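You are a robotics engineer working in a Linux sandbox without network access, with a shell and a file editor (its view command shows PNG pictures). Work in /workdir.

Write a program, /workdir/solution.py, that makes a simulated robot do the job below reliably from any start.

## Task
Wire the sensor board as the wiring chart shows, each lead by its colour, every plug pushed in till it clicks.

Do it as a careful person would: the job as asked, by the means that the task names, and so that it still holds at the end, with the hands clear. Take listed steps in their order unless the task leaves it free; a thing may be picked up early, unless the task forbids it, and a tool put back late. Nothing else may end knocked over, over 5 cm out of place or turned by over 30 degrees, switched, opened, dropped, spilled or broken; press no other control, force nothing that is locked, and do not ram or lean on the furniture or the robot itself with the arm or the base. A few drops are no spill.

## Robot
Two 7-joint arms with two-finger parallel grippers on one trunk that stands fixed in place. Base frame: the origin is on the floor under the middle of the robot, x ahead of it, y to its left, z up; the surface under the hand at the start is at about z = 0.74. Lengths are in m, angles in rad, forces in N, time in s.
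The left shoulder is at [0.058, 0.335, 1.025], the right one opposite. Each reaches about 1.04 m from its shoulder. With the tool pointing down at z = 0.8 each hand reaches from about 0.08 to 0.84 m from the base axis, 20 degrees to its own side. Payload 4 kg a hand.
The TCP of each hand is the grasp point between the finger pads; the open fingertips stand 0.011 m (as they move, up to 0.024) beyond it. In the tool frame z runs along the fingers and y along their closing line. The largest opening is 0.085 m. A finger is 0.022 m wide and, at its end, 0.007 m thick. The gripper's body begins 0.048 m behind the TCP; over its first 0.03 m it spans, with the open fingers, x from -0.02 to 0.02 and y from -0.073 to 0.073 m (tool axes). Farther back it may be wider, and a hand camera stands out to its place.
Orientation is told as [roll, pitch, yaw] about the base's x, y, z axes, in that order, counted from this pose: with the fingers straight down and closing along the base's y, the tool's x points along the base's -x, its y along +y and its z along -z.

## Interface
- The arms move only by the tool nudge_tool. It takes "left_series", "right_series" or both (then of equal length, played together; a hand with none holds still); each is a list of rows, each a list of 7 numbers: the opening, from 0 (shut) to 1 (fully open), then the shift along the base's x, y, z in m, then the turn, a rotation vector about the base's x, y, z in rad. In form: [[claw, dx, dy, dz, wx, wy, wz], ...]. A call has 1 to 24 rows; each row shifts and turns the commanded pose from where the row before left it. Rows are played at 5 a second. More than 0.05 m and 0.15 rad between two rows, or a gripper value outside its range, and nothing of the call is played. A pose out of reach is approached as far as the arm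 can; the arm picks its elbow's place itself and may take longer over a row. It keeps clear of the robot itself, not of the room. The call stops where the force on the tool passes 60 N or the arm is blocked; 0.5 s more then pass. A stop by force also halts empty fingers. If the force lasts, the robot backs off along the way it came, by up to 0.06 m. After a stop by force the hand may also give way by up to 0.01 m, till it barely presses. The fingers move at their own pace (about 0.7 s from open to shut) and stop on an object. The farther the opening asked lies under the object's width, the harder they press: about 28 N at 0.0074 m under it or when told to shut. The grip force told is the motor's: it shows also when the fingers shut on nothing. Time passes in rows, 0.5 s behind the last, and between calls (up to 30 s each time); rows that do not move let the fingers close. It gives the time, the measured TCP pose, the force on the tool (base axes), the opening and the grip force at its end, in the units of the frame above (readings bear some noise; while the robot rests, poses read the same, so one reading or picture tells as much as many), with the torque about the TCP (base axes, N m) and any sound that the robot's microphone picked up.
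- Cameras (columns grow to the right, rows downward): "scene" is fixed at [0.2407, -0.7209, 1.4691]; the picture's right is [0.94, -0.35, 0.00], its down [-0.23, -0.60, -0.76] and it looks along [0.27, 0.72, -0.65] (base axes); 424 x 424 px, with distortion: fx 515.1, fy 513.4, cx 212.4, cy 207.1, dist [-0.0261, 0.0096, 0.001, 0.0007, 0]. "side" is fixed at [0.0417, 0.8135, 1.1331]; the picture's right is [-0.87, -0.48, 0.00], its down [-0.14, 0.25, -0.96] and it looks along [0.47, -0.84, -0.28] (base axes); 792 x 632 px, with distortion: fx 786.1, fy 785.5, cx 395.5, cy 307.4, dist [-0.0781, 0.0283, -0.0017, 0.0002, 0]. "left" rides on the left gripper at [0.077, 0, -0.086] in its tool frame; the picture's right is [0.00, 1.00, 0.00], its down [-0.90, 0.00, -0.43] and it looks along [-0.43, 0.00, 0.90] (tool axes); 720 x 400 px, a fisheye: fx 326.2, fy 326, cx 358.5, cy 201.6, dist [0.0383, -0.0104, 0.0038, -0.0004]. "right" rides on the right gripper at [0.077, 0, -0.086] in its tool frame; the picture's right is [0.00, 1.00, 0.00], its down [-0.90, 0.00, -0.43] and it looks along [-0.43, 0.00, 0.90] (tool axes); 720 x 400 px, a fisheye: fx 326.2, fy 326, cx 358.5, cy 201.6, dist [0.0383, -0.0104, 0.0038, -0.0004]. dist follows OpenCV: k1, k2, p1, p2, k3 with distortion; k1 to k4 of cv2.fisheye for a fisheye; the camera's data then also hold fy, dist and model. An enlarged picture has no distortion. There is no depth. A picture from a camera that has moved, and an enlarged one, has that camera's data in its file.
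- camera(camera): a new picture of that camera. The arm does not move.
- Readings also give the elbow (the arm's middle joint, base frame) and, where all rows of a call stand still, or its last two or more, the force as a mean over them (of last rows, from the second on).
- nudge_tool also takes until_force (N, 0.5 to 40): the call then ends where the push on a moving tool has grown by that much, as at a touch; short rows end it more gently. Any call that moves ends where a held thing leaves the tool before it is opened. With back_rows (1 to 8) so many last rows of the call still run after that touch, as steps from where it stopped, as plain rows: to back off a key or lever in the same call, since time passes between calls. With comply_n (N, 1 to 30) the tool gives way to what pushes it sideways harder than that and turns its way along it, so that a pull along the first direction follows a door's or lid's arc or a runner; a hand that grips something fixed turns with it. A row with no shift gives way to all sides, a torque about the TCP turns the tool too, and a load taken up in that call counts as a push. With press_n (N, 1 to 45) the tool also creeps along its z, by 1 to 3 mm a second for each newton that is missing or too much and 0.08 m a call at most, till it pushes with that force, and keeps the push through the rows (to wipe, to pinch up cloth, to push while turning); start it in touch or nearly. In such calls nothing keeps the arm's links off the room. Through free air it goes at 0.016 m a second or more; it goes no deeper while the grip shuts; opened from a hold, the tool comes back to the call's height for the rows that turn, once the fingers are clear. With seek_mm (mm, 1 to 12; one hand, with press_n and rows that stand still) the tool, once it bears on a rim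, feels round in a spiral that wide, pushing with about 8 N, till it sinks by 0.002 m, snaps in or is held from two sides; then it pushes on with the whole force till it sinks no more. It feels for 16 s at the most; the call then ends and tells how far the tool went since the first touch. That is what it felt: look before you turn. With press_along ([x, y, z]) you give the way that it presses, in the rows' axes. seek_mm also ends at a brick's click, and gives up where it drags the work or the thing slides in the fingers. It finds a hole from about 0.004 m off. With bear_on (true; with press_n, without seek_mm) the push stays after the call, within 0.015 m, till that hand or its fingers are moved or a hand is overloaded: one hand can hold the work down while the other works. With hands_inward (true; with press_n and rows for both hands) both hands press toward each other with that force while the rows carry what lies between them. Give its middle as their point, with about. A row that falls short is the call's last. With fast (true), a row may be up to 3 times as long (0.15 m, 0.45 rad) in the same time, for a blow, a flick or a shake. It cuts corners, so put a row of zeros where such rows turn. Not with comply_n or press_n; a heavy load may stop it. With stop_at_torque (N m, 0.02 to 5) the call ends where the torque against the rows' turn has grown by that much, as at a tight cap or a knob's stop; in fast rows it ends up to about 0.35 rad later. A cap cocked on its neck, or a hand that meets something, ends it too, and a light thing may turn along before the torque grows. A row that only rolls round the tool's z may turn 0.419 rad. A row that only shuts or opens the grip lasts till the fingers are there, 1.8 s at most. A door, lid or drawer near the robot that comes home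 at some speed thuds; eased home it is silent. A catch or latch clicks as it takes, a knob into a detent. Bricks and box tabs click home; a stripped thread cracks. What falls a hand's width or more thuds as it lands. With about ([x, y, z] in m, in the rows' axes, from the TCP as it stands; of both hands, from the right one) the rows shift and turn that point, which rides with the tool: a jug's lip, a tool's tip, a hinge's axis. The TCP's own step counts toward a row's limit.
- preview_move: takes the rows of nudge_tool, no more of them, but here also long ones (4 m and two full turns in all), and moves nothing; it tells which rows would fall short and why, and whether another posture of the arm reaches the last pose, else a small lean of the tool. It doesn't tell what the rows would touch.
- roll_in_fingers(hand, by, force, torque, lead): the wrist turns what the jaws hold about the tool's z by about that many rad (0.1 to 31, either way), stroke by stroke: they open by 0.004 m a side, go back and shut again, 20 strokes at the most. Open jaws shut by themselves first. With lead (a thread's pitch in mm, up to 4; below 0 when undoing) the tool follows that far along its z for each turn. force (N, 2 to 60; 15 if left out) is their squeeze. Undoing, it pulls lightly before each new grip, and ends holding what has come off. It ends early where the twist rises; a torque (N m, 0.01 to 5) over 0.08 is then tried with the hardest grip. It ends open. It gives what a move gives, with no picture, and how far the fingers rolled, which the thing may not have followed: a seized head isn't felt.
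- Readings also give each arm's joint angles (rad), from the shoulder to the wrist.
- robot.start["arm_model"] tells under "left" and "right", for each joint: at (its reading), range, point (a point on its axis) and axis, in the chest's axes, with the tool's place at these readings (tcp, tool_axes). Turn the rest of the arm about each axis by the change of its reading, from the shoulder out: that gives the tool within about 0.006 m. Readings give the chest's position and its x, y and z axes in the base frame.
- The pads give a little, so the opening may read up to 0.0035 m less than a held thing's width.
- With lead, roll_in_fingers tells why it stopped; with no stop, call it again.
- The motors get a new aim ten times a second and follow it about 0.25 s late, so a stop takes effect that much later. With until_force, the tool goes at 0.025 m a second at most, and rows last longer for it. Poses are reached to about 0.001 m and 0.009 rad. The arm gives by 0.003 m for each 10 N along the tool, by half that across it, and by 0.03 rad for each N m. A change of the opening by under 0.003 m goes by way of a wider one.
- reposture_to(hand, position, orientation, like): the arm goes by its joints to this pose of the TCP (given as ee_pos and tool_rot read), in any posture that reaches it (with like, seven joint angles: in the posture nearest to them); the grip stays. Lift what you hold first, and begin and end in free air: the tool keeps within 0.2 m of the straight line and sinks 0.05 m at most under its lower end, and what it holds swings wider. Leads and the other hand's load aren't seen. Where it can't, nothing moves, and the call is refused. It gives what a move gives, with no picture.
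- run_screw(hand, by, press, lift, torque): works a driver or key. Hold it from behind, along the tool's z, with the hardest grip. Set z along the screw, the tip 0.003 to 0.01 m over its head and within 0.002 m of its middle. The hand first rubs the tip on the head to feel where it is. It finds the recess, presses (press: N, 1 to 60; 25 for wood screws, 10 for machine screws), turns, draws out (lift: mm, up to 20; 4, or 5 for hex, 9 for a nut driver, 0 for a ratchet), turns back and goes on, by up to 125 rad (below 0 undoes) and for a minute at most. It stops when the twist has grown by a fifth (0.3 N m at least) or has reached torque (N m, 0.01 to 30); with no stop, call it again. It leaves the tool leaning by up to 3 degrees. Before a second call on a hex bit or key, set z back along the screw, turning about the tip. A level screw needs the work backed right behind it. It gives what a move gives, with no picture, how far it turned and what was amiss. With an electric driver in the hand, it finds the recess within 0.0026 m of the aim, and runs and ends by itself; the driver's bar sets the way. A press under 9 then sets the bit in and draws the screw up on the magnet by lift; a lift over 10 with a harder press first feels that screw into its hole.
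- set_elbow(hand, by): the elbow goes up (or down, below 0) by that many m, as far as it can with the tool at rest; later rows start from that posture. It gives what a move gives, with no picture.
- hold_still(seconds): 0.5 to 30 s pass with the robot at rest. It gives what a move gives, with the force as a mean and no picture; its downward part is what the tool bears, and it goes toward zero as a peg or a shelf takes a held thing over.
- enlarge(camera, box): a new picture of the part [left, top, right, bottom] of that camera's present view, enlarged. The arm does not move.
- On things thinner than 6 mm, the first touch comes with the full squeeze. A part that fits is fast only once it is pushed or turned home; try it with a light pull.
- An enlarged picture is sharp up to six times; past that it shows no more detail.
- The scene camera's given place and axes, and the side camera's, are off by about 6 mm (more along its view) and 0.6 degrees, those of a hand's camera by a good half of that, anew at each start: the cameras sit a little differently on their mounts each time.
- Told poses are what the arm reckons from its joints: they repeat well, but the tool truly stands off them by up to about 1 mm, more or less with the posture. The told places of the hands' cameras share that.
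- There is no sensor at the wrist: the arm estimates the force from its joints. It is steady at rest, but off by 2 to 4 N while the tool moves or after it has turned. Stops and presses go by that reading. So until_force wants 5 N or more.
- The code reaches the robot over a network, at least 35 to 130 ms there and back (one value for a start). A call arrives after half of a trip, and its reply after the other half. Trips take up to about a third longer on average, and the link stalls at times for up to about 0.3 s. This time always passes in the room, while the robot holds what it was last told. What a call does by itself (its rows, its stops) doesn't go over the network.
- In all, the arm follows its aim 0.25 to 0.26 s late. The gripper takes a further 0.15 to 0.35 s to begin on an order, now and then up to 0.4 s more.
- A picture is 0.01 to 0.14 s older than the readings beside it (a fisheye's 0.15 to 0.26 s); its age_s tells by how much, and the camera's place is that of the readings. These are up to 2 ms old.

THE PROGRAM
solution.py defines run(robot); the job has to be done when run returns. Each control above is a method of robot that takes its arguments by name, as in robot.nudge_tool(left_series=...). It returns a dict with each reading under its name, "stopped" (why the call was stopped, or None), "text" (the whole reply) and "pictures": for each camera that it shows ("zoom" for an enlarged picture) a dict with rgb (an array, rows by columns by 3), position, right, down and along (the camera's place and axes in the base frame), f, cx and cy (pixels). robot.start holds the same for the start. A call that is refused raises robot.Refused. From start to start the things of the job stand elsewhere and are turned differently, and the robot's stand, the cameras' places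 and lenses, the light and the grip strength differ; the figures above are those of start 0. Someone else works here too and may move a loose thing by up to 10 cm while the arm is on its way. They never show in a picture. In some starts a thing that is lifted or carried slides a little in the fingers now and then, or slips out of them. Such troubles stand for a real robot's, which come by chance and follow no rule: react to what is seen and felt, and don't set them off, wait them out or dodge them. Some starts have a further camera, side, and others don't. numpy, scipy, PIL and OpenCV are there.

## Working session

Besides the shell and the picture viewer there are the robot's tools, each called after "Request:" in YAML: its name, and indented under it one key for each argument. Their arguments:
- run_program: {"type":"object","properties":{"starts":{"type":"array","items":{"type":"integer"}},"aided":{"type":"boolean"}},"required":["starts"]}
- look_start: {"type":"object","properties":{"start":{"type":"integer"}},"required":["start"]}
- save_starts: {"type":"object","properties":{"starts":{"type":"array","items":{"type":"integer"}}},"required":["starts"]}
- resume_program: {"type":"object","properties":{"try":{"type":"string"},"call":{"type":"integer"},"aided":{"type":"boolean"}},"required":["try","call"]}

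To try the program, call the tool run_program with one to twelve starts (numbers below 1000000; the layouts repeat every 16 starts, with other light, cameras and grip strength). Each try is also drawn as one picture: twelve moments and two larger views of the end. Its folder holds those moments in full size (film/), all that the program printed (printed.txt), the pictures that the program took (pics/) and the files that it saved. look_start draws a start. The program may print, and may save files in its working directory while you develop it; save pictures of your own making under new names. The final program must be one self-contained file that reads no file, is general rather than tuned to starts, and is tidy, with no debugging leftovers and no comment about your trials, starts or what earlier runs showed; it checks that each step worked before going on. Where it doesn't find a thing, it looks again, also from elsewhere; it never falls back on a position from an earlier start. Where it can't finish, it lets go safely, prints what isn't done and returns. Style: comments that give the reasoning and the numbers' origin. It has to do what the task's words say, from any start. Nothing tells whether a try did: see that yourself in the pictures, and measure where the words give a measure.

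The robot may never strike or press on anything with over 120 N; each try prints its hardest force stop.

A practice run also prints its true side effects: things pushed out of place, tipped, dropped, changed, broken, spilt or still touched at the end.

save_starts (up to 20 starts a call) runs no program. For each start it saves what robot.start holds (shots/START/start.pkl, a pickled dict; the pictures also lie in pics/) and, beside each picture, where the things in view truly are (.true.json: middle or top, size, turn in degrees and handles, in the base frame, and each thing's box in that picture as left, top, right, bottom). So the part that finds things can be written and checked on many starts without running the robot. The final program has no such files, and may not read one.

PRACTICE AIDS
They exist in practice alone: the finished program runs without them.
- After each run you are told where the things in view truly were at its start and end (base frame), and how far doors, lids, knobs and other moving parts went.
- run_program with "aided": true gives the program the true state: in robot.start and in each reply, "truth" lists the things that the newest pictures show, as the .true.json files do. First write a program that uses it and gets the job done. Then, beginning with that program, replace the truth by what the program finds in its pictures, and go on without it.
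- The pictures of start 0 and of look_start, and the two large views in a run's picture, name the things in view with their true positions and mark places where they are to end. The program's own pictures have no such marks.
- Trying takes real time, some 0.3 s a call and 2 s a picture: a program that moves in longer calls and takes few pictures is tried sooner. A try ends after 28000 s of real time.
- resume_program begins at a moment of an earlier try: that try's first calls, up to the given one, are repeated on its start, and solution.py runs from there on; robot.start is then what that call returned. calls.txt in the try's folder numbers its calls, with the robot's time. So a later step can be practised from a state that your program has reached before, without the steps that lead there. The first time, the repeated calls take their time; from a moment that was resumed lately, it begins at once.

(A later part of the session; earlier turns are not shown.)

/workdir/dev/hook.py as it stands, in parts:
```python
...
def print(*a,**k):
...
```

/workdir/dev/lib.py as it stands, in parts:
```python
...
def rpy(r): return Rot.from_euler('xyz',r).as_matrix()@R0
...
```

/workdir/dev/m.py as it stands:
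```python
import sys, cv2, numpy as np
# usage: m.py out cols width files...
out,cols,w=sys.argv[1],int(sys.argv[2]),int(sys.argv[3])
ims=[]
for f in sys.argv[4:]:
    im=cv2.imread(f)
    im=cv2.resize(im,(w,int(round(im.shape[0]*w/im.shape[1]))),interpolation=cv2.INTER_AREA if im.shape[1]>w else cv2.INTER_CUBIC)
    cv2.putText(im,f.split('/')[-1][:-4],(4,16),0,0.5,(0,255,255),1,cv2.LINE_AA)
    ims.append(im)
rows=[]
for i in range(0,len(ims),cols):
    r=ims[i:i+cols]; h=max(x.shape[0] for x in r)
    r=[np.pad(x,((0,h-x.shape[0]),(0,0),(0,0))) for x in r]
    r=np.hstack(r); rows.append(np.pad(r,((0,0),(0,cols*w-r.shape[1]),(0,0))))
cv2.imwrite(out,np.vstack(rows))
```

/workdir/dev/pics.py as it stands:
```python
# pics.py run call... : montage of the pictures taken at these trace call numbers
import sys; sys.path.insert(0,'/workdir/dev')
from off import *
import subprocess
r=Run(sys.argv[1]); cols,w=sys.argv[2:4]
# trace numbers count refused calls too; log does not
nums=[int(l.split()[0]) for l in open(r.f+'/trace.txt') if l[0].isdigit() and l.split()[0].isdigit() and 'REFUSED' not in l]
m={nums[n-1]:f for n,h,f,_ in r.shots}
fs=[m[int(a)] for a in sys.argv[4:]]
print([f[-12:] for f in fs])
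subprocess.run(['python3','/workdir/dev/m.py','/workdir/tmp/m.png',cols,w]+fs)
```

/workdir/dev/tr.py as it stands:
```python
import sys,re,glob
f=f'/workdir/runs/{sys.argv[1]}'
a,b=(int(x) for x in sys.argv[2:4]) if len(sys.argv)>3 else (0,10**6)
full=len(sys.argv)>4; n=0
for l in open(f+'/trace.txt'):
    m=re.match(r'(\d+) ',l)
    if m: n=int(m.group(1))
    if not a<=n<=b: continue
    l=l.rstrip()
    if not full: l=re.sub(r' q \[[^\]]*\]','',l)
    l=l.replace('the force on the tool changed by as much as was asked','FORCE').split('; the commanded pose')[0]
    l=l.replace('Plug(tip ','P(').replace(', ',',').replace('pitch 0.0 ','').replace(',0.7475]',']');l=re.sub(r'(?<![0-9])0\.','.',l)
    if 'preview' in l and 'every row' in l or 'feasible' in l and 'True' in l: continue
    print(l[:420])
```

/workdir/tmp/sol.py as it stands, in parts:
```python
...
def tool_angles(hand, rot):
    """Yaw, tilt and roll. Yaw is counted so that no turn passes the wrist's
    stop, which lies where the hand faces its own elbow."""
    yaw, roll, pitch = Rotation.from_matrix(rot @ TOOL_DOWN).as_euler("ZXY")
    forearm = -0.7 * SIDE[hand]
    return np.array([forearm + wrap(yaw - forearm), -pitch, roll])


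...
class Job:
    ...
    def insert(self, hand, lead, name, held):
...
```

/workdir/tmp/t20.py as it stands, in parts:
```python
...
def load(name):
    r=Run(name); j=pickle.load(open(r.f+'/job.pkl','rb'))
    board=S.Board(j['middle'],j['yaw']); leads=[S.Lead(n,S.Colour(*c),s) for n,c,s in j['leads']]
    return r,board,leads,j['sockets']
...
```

View /workdir/tmp/m.png

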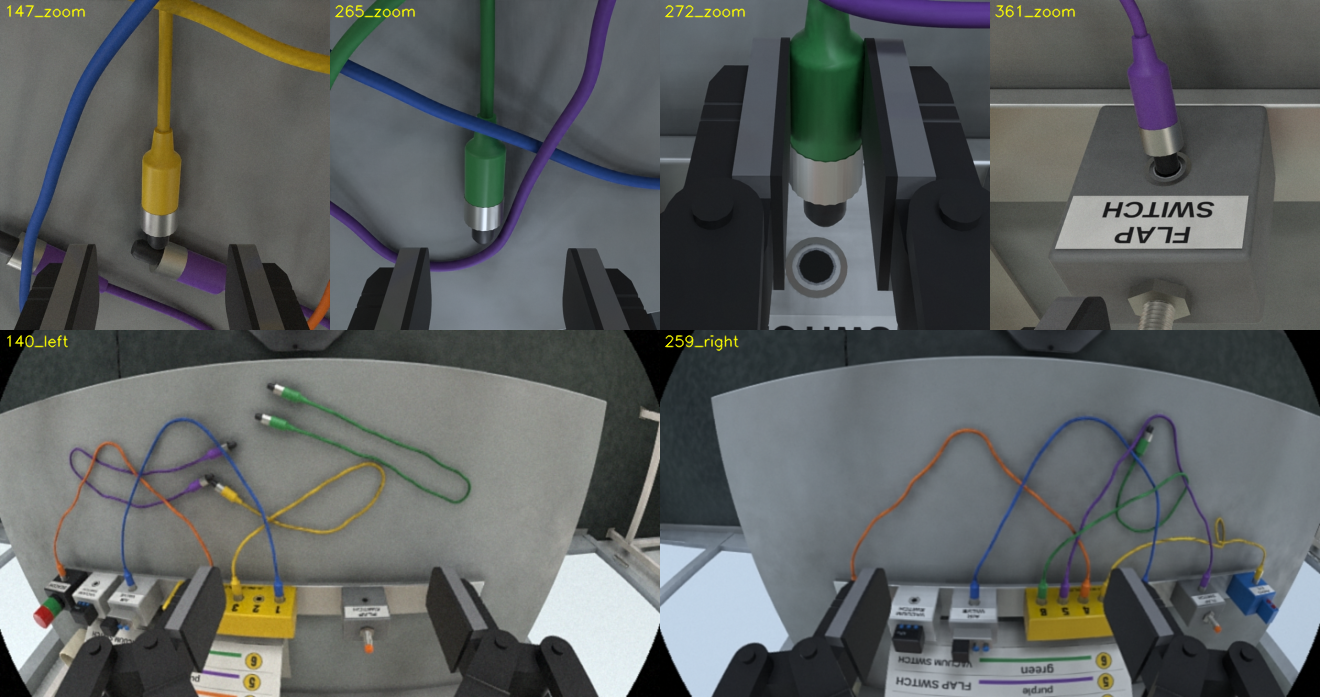

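```bash
cd /workdir; python3 dev/tr.py 017_start33 110 140 | grep -E 'fit_|##|PRINT|clutter|enlarge' | cut -c1-150;  python3 dev/tr.py 017_start33 258 445 | grep -v preview | cut -c1-200|head -40; python3 dev/tr.py 017_start33 258 445 full| grep preview | sed -n '2p;80p' | cut -c1-330; python3 dev/pics.py 017_start33 4 330 112 118 133 139
```

```text
112 enlarge r
   > fit_lying_plug  = P([.5921,.0141] yaw 98 sc .83)
   > clutter ooo
## squeeze [right,lead 1,H([.597,-.02] yaw 98 s .034)]
118 enlarge r
   > fit_held_plug  = P([.6397,-.289,.8167] yaw -0 pitch 3.2 sc .74)
PRINT Setback: the plug of lead 1 is held so that the hand would meet the board.
## recover []
## lay_down [right,lead 1,H([.587,-.289] yaw -0 s .034),None]
## plug_in [right,lead 1,P([.5145,-.2364] yaw 138 sc .91),the device for port 1]
132 enlarge r
   > fit_lying_plug  = P([.5182,-.2385,.7404] yaw 129 pitch -32.3 sc 1.00)
   > clutter XoX
## squeeze [right,lead 1,H([.535,-.259] yaw 129 s .031)]
139 enlarge r
   > fit_held_plug  = P([.646,-.2883,.8081] yaw -0 pitch 6.6 sc 1.00)
PRINT Setback: the plug of lead 1 is held so that the hand would meet the board.
## recover []
## lay_down [right,lead 1,H([.587,-.289] yaw -0 s .034),None]
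258 nudge r t533 [.4944,-.3854,.9481] [.0,.0,-1.48] F [4.8,.1,1.8] op .0359
259 nudge r t537 [.4848,-.2485,1.0629] [-.0,.0,-.01] F [.6,-1.0,1.9] op .085
260 camera r
261 nudge l t541 [.4838,.0523,1.0642] [.0,-.0,-.0] F [-.9,-.9,1.4] op .0846
262 camera l
   > table 5: 194/-110/78 210/-111/72
## shift [lead 5,P([.5077,-.1792] yaw 72 sc .89)]
263 nudge l t546 [.3198,.5592,1.0998] [.0,.0,-.0] F [-.3,.3,.7] op .0846
267 nudge r t551 [.5186,-.5014,.8184] [.0,-.0,-2.31] F [3.2,-.5,4.8] op .0363
268 enlarge r
   > clutter ooooooooo
269 nudge r t553 [.5185,-.5014,.8185] [.0,-.0,-2.3] F [2.9,-.6,4.2] op .0144
270 nudge r t558 [.5179,-.5047,.7992] [.0,-.0,1.12] F [-.2,.5,2.4] op .0144
271 nudge r t563 [.5185,-.5055,.7846] [-.0,.0,-2.58] F [-1.6,-1.4,-1.2] op .0144
272 nudge r t564 [.5184,-.5051,.7646] [.0,.0,-2.59] F [2.9,-.1,4.8] op .0144
## squeeze [right,lead 5,H([.519,-.505] yaw -148 s .362)]
273 nudge r t566 [.5179,-.5054,.7644] [.0,.0,-2.59] F [1.0,1.3,2.0] op .0039
## lay_down [right,lead 5,H([.519,-.505] yaw -148 s .362),[.5077,-.1792]]
434 nudge r t597 [.5677,-.4719,.9234] [.0,.0,-2.59] F [-3.4,1.4,1.0] op .0039 right hand out of reach,approached as far as the arm can: row 9 (row 9: joint 6,7 at its end (1 is at the shoulder); short
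435 nudge r t598 [.5677,-.472,.9055] [.0,.0,-2.59] F [3.5,-.7,-.4] op .0039
436 nudge r t600 [.5678,-.472,.9052] [.0,.0,-2.59] F [3.0,-.1,.2] op .0097
437 nudge r t601 [.5661,-.4712,.9468] [.01,.0,-2.6] F [3.0,2.0,.1] op .0097 right hand out of reach,approached as far as the arm can: row 2 (row 2: joint 6,7 at its end (1 is at the shoulder); short b
438 nudge r t602 [.5581,-.4698,.9789] [.01,.01,-2.6] F [2.4,-1.1,.6] op .0097 right hand out of reach,approached as far as the arm can: row 2 (row 2: joint 6,7 at its end (1 is at the shoulder); short
PRINT Setback: the right hand fell short of its goal.
## recover []
439 nudge r t608 [.4713,-.2748,1.0583] [-.0,.0,.28] F [5.0,.7,3.1] op .0846
440 nudge r t609 [.4645,-.2585,1.065] [.0,-.0,-.0] F [5.7,.2,.8] op .0846
441 camera r
442 nudge l t614 [.4645,.0615,1.0634] [.0,.0,-.0] F [.0,-.4,2.2] op .0846
443 camera l
   > table 5: 185/-144/120 212/-153/90
## plug_in [right,lead 5,P([.4953,-.2191] yaw 90 sc .98),the device for port 5]
444 nudge l t618 [.3216,.559,1.1014] [.0,.0,-.0] F [-.3,-.9,.6] op .0846
265 preview r right hand would fall short: row 3,4 (row 3: joint 6,7 at its end (1 is at the shoulder); short by .006 m and .07 rad; another posture of the arm
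351 preview r right hand would fall short: row 1 (row 1: joint 6,7 at its end (1 is at the shoulder); short by .012 m and .0 rad; another posture of the arm reacTraceback (most recent call last):
  File "/workdir/dev/pics.py", line 9, in <module>
    fs=[m[int(a)] for a in sys.argv[4:]]
        ~^^^^^^^^
KeyError: 133
```

View /workdir/tmp/m.png

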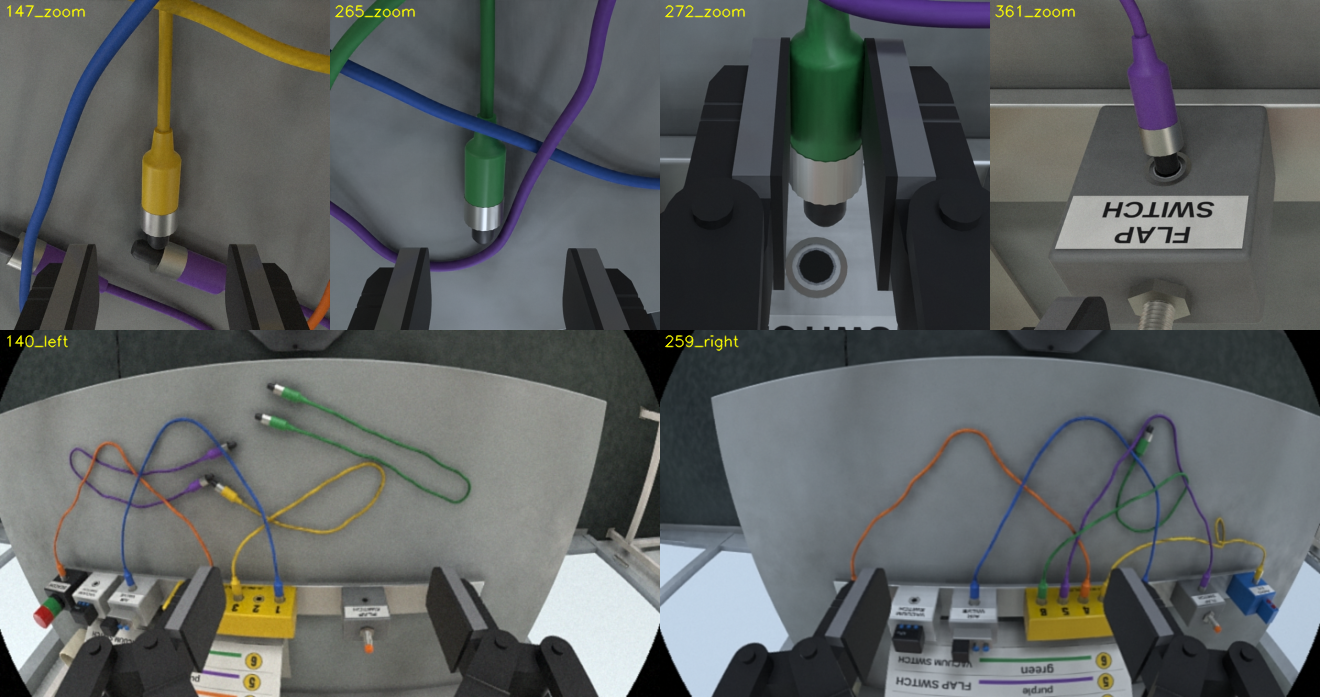

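```bash
cd /workdir; python3 dev/pics.py 017_start33 4 330 112 118 132 139; cat > tmp/t25.py <<'EOF'
import sys; sys.path.insert(0,'/workdir/dev')
from off import *
for h in S.HANDS:
    E=[];Q=[]
    for f in glob.glob('/workdir/runs/01[57]*/log.pkl'):
        for name,kw,rep in pickle.load(open(f,'rb')):
            if h+'_series' in kw and h+'_ee_pos' in rep and rep[h+'_joint angles'][5]<0:
                y=S.tool_angles(h,rpy(rep[h+'_tool_rot']))[0]; q=rep[h+'_joint angles'][6]; E.append(y-q); Q.append((q,y))
    Q=np.array(Q); print(h,np.percentile(E,[0,1,50,99,100]).round(2),Q.min(0).round(2),Q.max(0).round(2))
st=pickle.load(open(f,'rb'))[0][2]; print([j['range'] for j in st['arm_model']['right']['joints']] if 'joints' in st['arm_model']['right'] else st['arm_model']['right'].keys())
EOF
python3 tmp/t25.py
```

```text
['139_zoom.png', '146_zoom.png', '162_zoom.png', '170_zoom.png']
left [-5.79 -4.68  0.62  4.31  5.49] [-3.07 -3.79] [2.   2.42]
right [-0.63 -0.29  0.98  2.21  2.47] [-3.08 -2.36] [3.06 3.81]
dict_keys(['at', 'range', 'point', 'axis', 'slides', 'tcp', 'tool_axes'])
```

View /workdir/tmp/m.png

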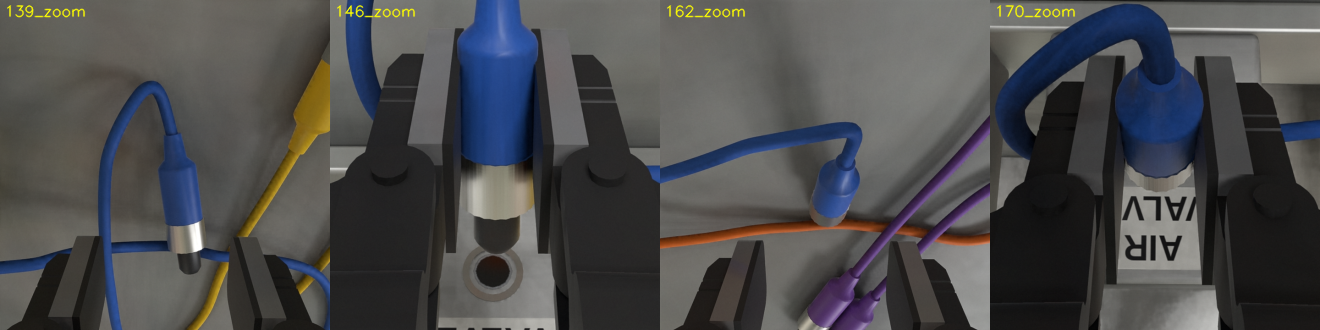

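```bash
cd /workdir && wc -l src/*.py && cat src/a_head.py src/b_view.py
```

```text
  115 src/a_head.py
  143 src/b_view.py
  207 src/c_board.py
  186 src/d_plug.py
  224 src/e_table.py
  194 src/f_arms.py
  104 src/g_grip.py
  111 src/h_survey.py
  475 src/i_job.py
 1759 total
"""Wire the sensor board as its chart shows.

The program calibrates both hand cameras on the robot's own finger pads, finds
the sockets, reads the chart and the device labels, and then plugs in one lead
after the other. Each plug is gripped from above, measured in the fingers, set
before its socket and pushed in until it clicks. Lengths are in m, angles in
rad, forces in N; all places are in the base frame unless a comment says else.
"""
import re
from collections import Counter, namedtuple
from functools import partial

import cv2
import numpy as np
from scipy import ndimage
from scipy.optimize import least_squares, linear_sum_assignment, minimize
from scipy.sparse.csgraph import dijkstra
from scipy.spatial.transform import Rotation

HANDS = ("left", "right")
SIDE = {"left": 1.0, "right": -1.0}
UP = np.array([0.0, 0.0, 1.0])

# The robot, from its description.
TABLE_Z = 0.74
MAX_OPENING = 0.085
TOOL_DOWN = np.diag([-1.0, 1.0, -1.0])
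CAMERA_IN_TOOL = np.array([0.077, 0.0, -0.086])
FINGER_HALF_WIDTH = 0.011
FINGER_THICKNESS = 0.007

# The parts, measured in enlarged pictures. A plug, counted from its tip: black
# nose to 11 mm, steel collar to 22 mm, then the coloured body and its boot.
PLUG_RADIUS = 0.0075
CABLE_RADIUS = 0.0022
PLUG_PROFILE = ((0.022, 0.0072), (0.043, 0.0072), (0.046, 0.0042), (0.055, 0.0032))
PLUG_LENGTH = PLUG_PROFILE[-1][0]
BODY_AT = 0.033
LYING_Z = TABLE_Z + PLUG_RADIUS
CABLE_Z = TABLE_Z + CABLE_RADIUS
# The shortest cable, boot to boot. It holds its plug out for about 70 mm.
CABLE_LENGTH = 0.54
STIFF_LENGTH = PLUG_LENGTH + 0.07
# All sockets lie in one upright plane, 50 mm over the table.
SOCKET_Z = TABLE_Z + 0.05
SEATED_DEPTH = 0.011
PORT_PITCH = 0.034
PORT_COUNT = 6
# The rail carries devices from 0.15 to 0.42 m on both sides of the block.
DEVICES_AT = 0.29
# The chart stands roughly this far behind the block and this high.
CHART_BEHIND = 0.2
CHART_Z = TABLE_Z + 0.16

# A hue in degrees, and how far from it a pixel's hue may be.
Colour = namedtuple("Colour", "hue spread")
Lead = namedtuple("Lead", "name colour sockets")
Plug = namedtuple("Plug", "tip axis score")
# A place to take hold of a lead; axis and slack lead along it to the plug's tip,
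# and gap is how high over the table the fingertips stay.
Handle = namedtuple("Handle", "point axis radius slack gap")

BLOCK_YELLOW = Colour(47.0, 12.0)


class Setback(Exception):
    """A step did not work; the job can go on after a new look."""


class GiveUp(Exception):
    """The job cannot go on."""


def unit(v):
    v = np.asarray(v, float)
    return v / np.linalg.norm(v, axis=-1, keepdims=True)


def heading(yaw, pitch=0.0):
    return np.array([np.cos(yaw) * np.cos(pitch), np.sin(yaw) * np.cos(pitch), np.sin(pitch)])


def yaw_of(v):
    return float(np.arctan2(v[1], v[0]))


def excess(value):
    return np.maximum(value, 0.0)


def wrap(angle):
    return (angle + np.pi) % (2 * np.pi) - np.pi


def frame(axis):
    """Rows: the axis, the level direction to its left, and the one above it."""
    left = unit(np.cross(UP, axis))
    return np.array([axis, left, np.cross(axis, left)])


def grid(*ranges):
    return np.stack(np.meshgrid(*ranges, indexing="ij"), -1).reshape(-1, len(ranges))


def disc(diameter):
    return cv2.getStructuringElement(cv2.MORPH_ELLIPSE, (diameter | 1, diameter | 1))


def blobs(mask, least_area):
    """The (column, row) pixels of each connected patch, the largest first."""
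    count, labels, stats, _ = cv2.connectedComponentsWithStats(mask.astype(np.uint8))
    large = [i for i in range(1, count) if stats[i, cv2.CC_STAT_AREA] >= least_area]
    large.sort(key=lambda i: -stats[i, cv2.CC_STAT_AREA])
    return [np.argwhere(labels == i)[:, ::-1].astype(float) for i in large]


# ---------------------------------------------------------------- pictures

class View:
    """A hand camera's picture, white-balanced so that the table reads about 1."""

    def __init__(self, picture, grey, shift=(0.0, 0.0, 0.0)):
        self.picture = picture
        self.origin = np.asarray(picture["position"], float) + shift
        self.axes = np.array([picture[k] for k in ("right", "down", "along")], float)
        self.focal = np.array([picture["f"], picture.get("fy", picture["f"])])
        self.centre = np.array([picture["cx"], picture["cy"]])
        self.fisheye = picture.get("model") == "fisheye"
        rgb = cv2.GaussianBlur(picture["rgb"].astype(np.float32), (0, 0), 0.6)
        rgb /= np.asarray(grey, np.float32)
        self.light = rgb.mean(2)
        self.value = rgb.max(2)
        self.hue = cv2.cvtColor(rgb, cv2.COLOR_RGB2HSV)[..., 0]
        # The added 0.1 keeps the grain of dark pixels from passing for colour.
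        self.saturation = (self.value - rgb.min(2)) / (self.value + 0.1)
        self.masks = {}

    def _stretch(self, angle):
        return 1 + sum(k * angle ** (2 * i + 2) for i, k in enumerate(self.picture["dist"]))

    def project(self, points):
        c = (np.asarray(points) - self.origin) @ self.axes.T
        if self.fisheye:
            r = np.maximum(np.hypot(c[..., 0], c[..., 1]), 1e-9)
            angle = np.arctan2(r, c[..., 2])
            scale = angle * self._stretch(np.minimum(angle, 1.5)) / r
        else:
            scale = 1 / np.maximum(c[..., 2], 1e-4)
        return c[..., :2] * scale[..., None] * self.focal + self.centre

    def rays(self, pixels):
        q = (np.asarray(pixels, float) - self.centre) / self.focal
        depth = np.ones(q.shape[:-1])
        if self.fisheye:
            r = np.maximum(np.linalg.norm(q, axis=-1), 1e-9)
            angle = r
            for _ in range(6):
                angle = r / self._stretch(angle)
            q, depth = q * (np.sin(angle) / r)[..., None], np.cos(angle)
        return unit(np.concatenate([q, depth[..., None]], -1)) @ self.axes

    def on_plane(self, pixels, point, normal):
        rays = self.rays(pixels)
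        return self.origin + rays * ((point - self.origin) @ normal / (rays @ normal))[..., None]

    def shows(self, points):
        pixels = self.project(points)
        return np.all((pixels >= 0) & (pixels <= np.array(self.light.shape[::-1]) - 1), -1)

    def sample(self, image, points, outside=0.0):
        return sample_pixels(image, self.project(points), outside)

    def tint(self, colour):
        """Saturation where the hue is this colour's."""
        return self.saturation * np.clip((colour.spread - hues_apart(self.hue, colour.hue)) / 4 + 0.5, 0, 1)

    def mask(self, colour):
        """0 to 1: greys stay under a saturation of 0.15, the leads reach 0.45 or more."""
        if colour not in self.masks:
            self.masks[colour] = np.clip((self.tint(colour) - 0.15) / 0.2, 0, 1)
        return self.masks[colour]


def hues_apart(one, other):
    return np.abs((one - other + 180) % 360 - 180)


def colour_among(hue, others):
    """A colour reaches half way to the next hue on either side, and 25 degrees at most."""
    above, below = (min([25.0] + [side * (each - hue) % 360 / 2 for each in others]) for side in (1, -1))
    return Colour(float(hue + (above - below) / 2), float(above + below) / 2)


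def sample_pixels(image, pixels, outside=0.0):
    return ndimage.map_coordinates(image, [pixels[..., 1], pixels[..., 0]], order=1, cval=outside)


def sheet(corner, across, down, width, height, step):
    """Points of a flat sheet, as rows by columns by 3, for a rectified picture."""
    columns = np.arange(0, width, step)[None, :, None] * across
    rows = np.arange(0, height, step)[:, None, None] * down
    return corner + columns + rows


def square(middle, half):
    """A level sheet round a point, at 1 mm a pixel."""
    return sheet(middle - [half, half, 0], [1, 0, 0], [0, 1, 0], 2 * half, 2 * half, 0.001)


def table_grey(picture):
    """The table fills the upper middle of the picture when the hand points down."""
    rgb = picture["rgb"]
    height, width = rgb.shape[:2]
    pixels = rgb[height // 20:height // 2, width // 6:-width // 6].reshape(-1, 3).astype(float)
    plain = (pixels.min(1) > 0.7 * pixels.max(1)) & (pixels.max(1) > 50)
    return np.median(pixels[plain] if plain.any() else pixels, 0)


def pad_edges(opening):
    """Edges of the open pads in the tool frame: points, their direction and the
    way to the brighter side. A pad is 22 by 37.5 mm and ends 11 mm beyond the
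    TCP; its light back plate lies 1.5 to 6.9 mm behind the gripping face."""
    y = opening / 2
    edges = (((0.011, y + 0.0015, -0.0243), (0.011, y + 0.0015, 0.007), (0, 1, 0), 12),
             ((0.011, y + 0.0069, -0.0243), (0.011, y + 0.0069, -0.004), (0, -1, 0), 10),
             ((0.011, y + 0.0025, -0.0263), (0.011, y + 0.0059, -0.0263), (0, 0, 1), 5),
             ((-0.0105, y, -0.02), (-0.0105, y, 0.006), (-1, 0, 0), 10),
             ((-0.007, y, 0.011), (0.007, y, 0.011), (0, 0, 1), 8))
    one = np.array([(p, unit(np.subtract(b, a)), bright)
                    for a, b, bright, count in edges for p in np.linspace(a, b, count)])
    return np.concatenate([one, one * [1, -1, 1]]).transpose(1, 0, 2)


def camera_offset(view, tcp, rot, opening):
    """How far the camera truly sits from its told place (tool frame), and the
    fit's quality, 0 to 1. The told place is off by several mm, which is more
    than a socket forgives; the pads in the picture show by how much."""
    points, along, bright = pad_edges(opening)
    base, ahead, aside = (view.project(tcp + p @ rot.T)
                          for p in (points, points + 1e-4 * along, points + 1e-4 * bright))
    normal = unit((ahead - base)[:, ::-1] * [-1, 1])
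    normal *= np.sign(np.sum(normal * (aside - base), 1))[:, None]
    sharp = np.log(view.light + 0.06)

    def contrast(offset_mm, image):
        pixels = view.project(tcp + (points - offset_mm[..., None, :] / 1000) @ rot.T)
        step = sample_pixels(image, pixels + normal) - sample_pixels(image, pixels - normal)
        return np.tanh(step / 0.4).mean(-1)

    # The search spans four times the stated error; blurring widens its basin.
    coarse = grid(np.arange(-10, 11.0), np.arange(-10, 11.0), np.arange(-16, 17.0))
    blurred = cv2.GaussianBlur(sharp, (0, 0), 1.7)
    best = coarse[np.argmax(contrast(coarse, blurred))]
    simplex = best + np.vstack([np.zeros(3), 0.6 * np.eye(3)])
    fit = minimize(lambda mm: -contrast(mm, sharp), best, method="Nelder-Mead",
                   options={"initial_simplex": simplex, "xatol": 0.02, "fatol": 1e-4})
    return fit.x / 1000, -fit.fun
```

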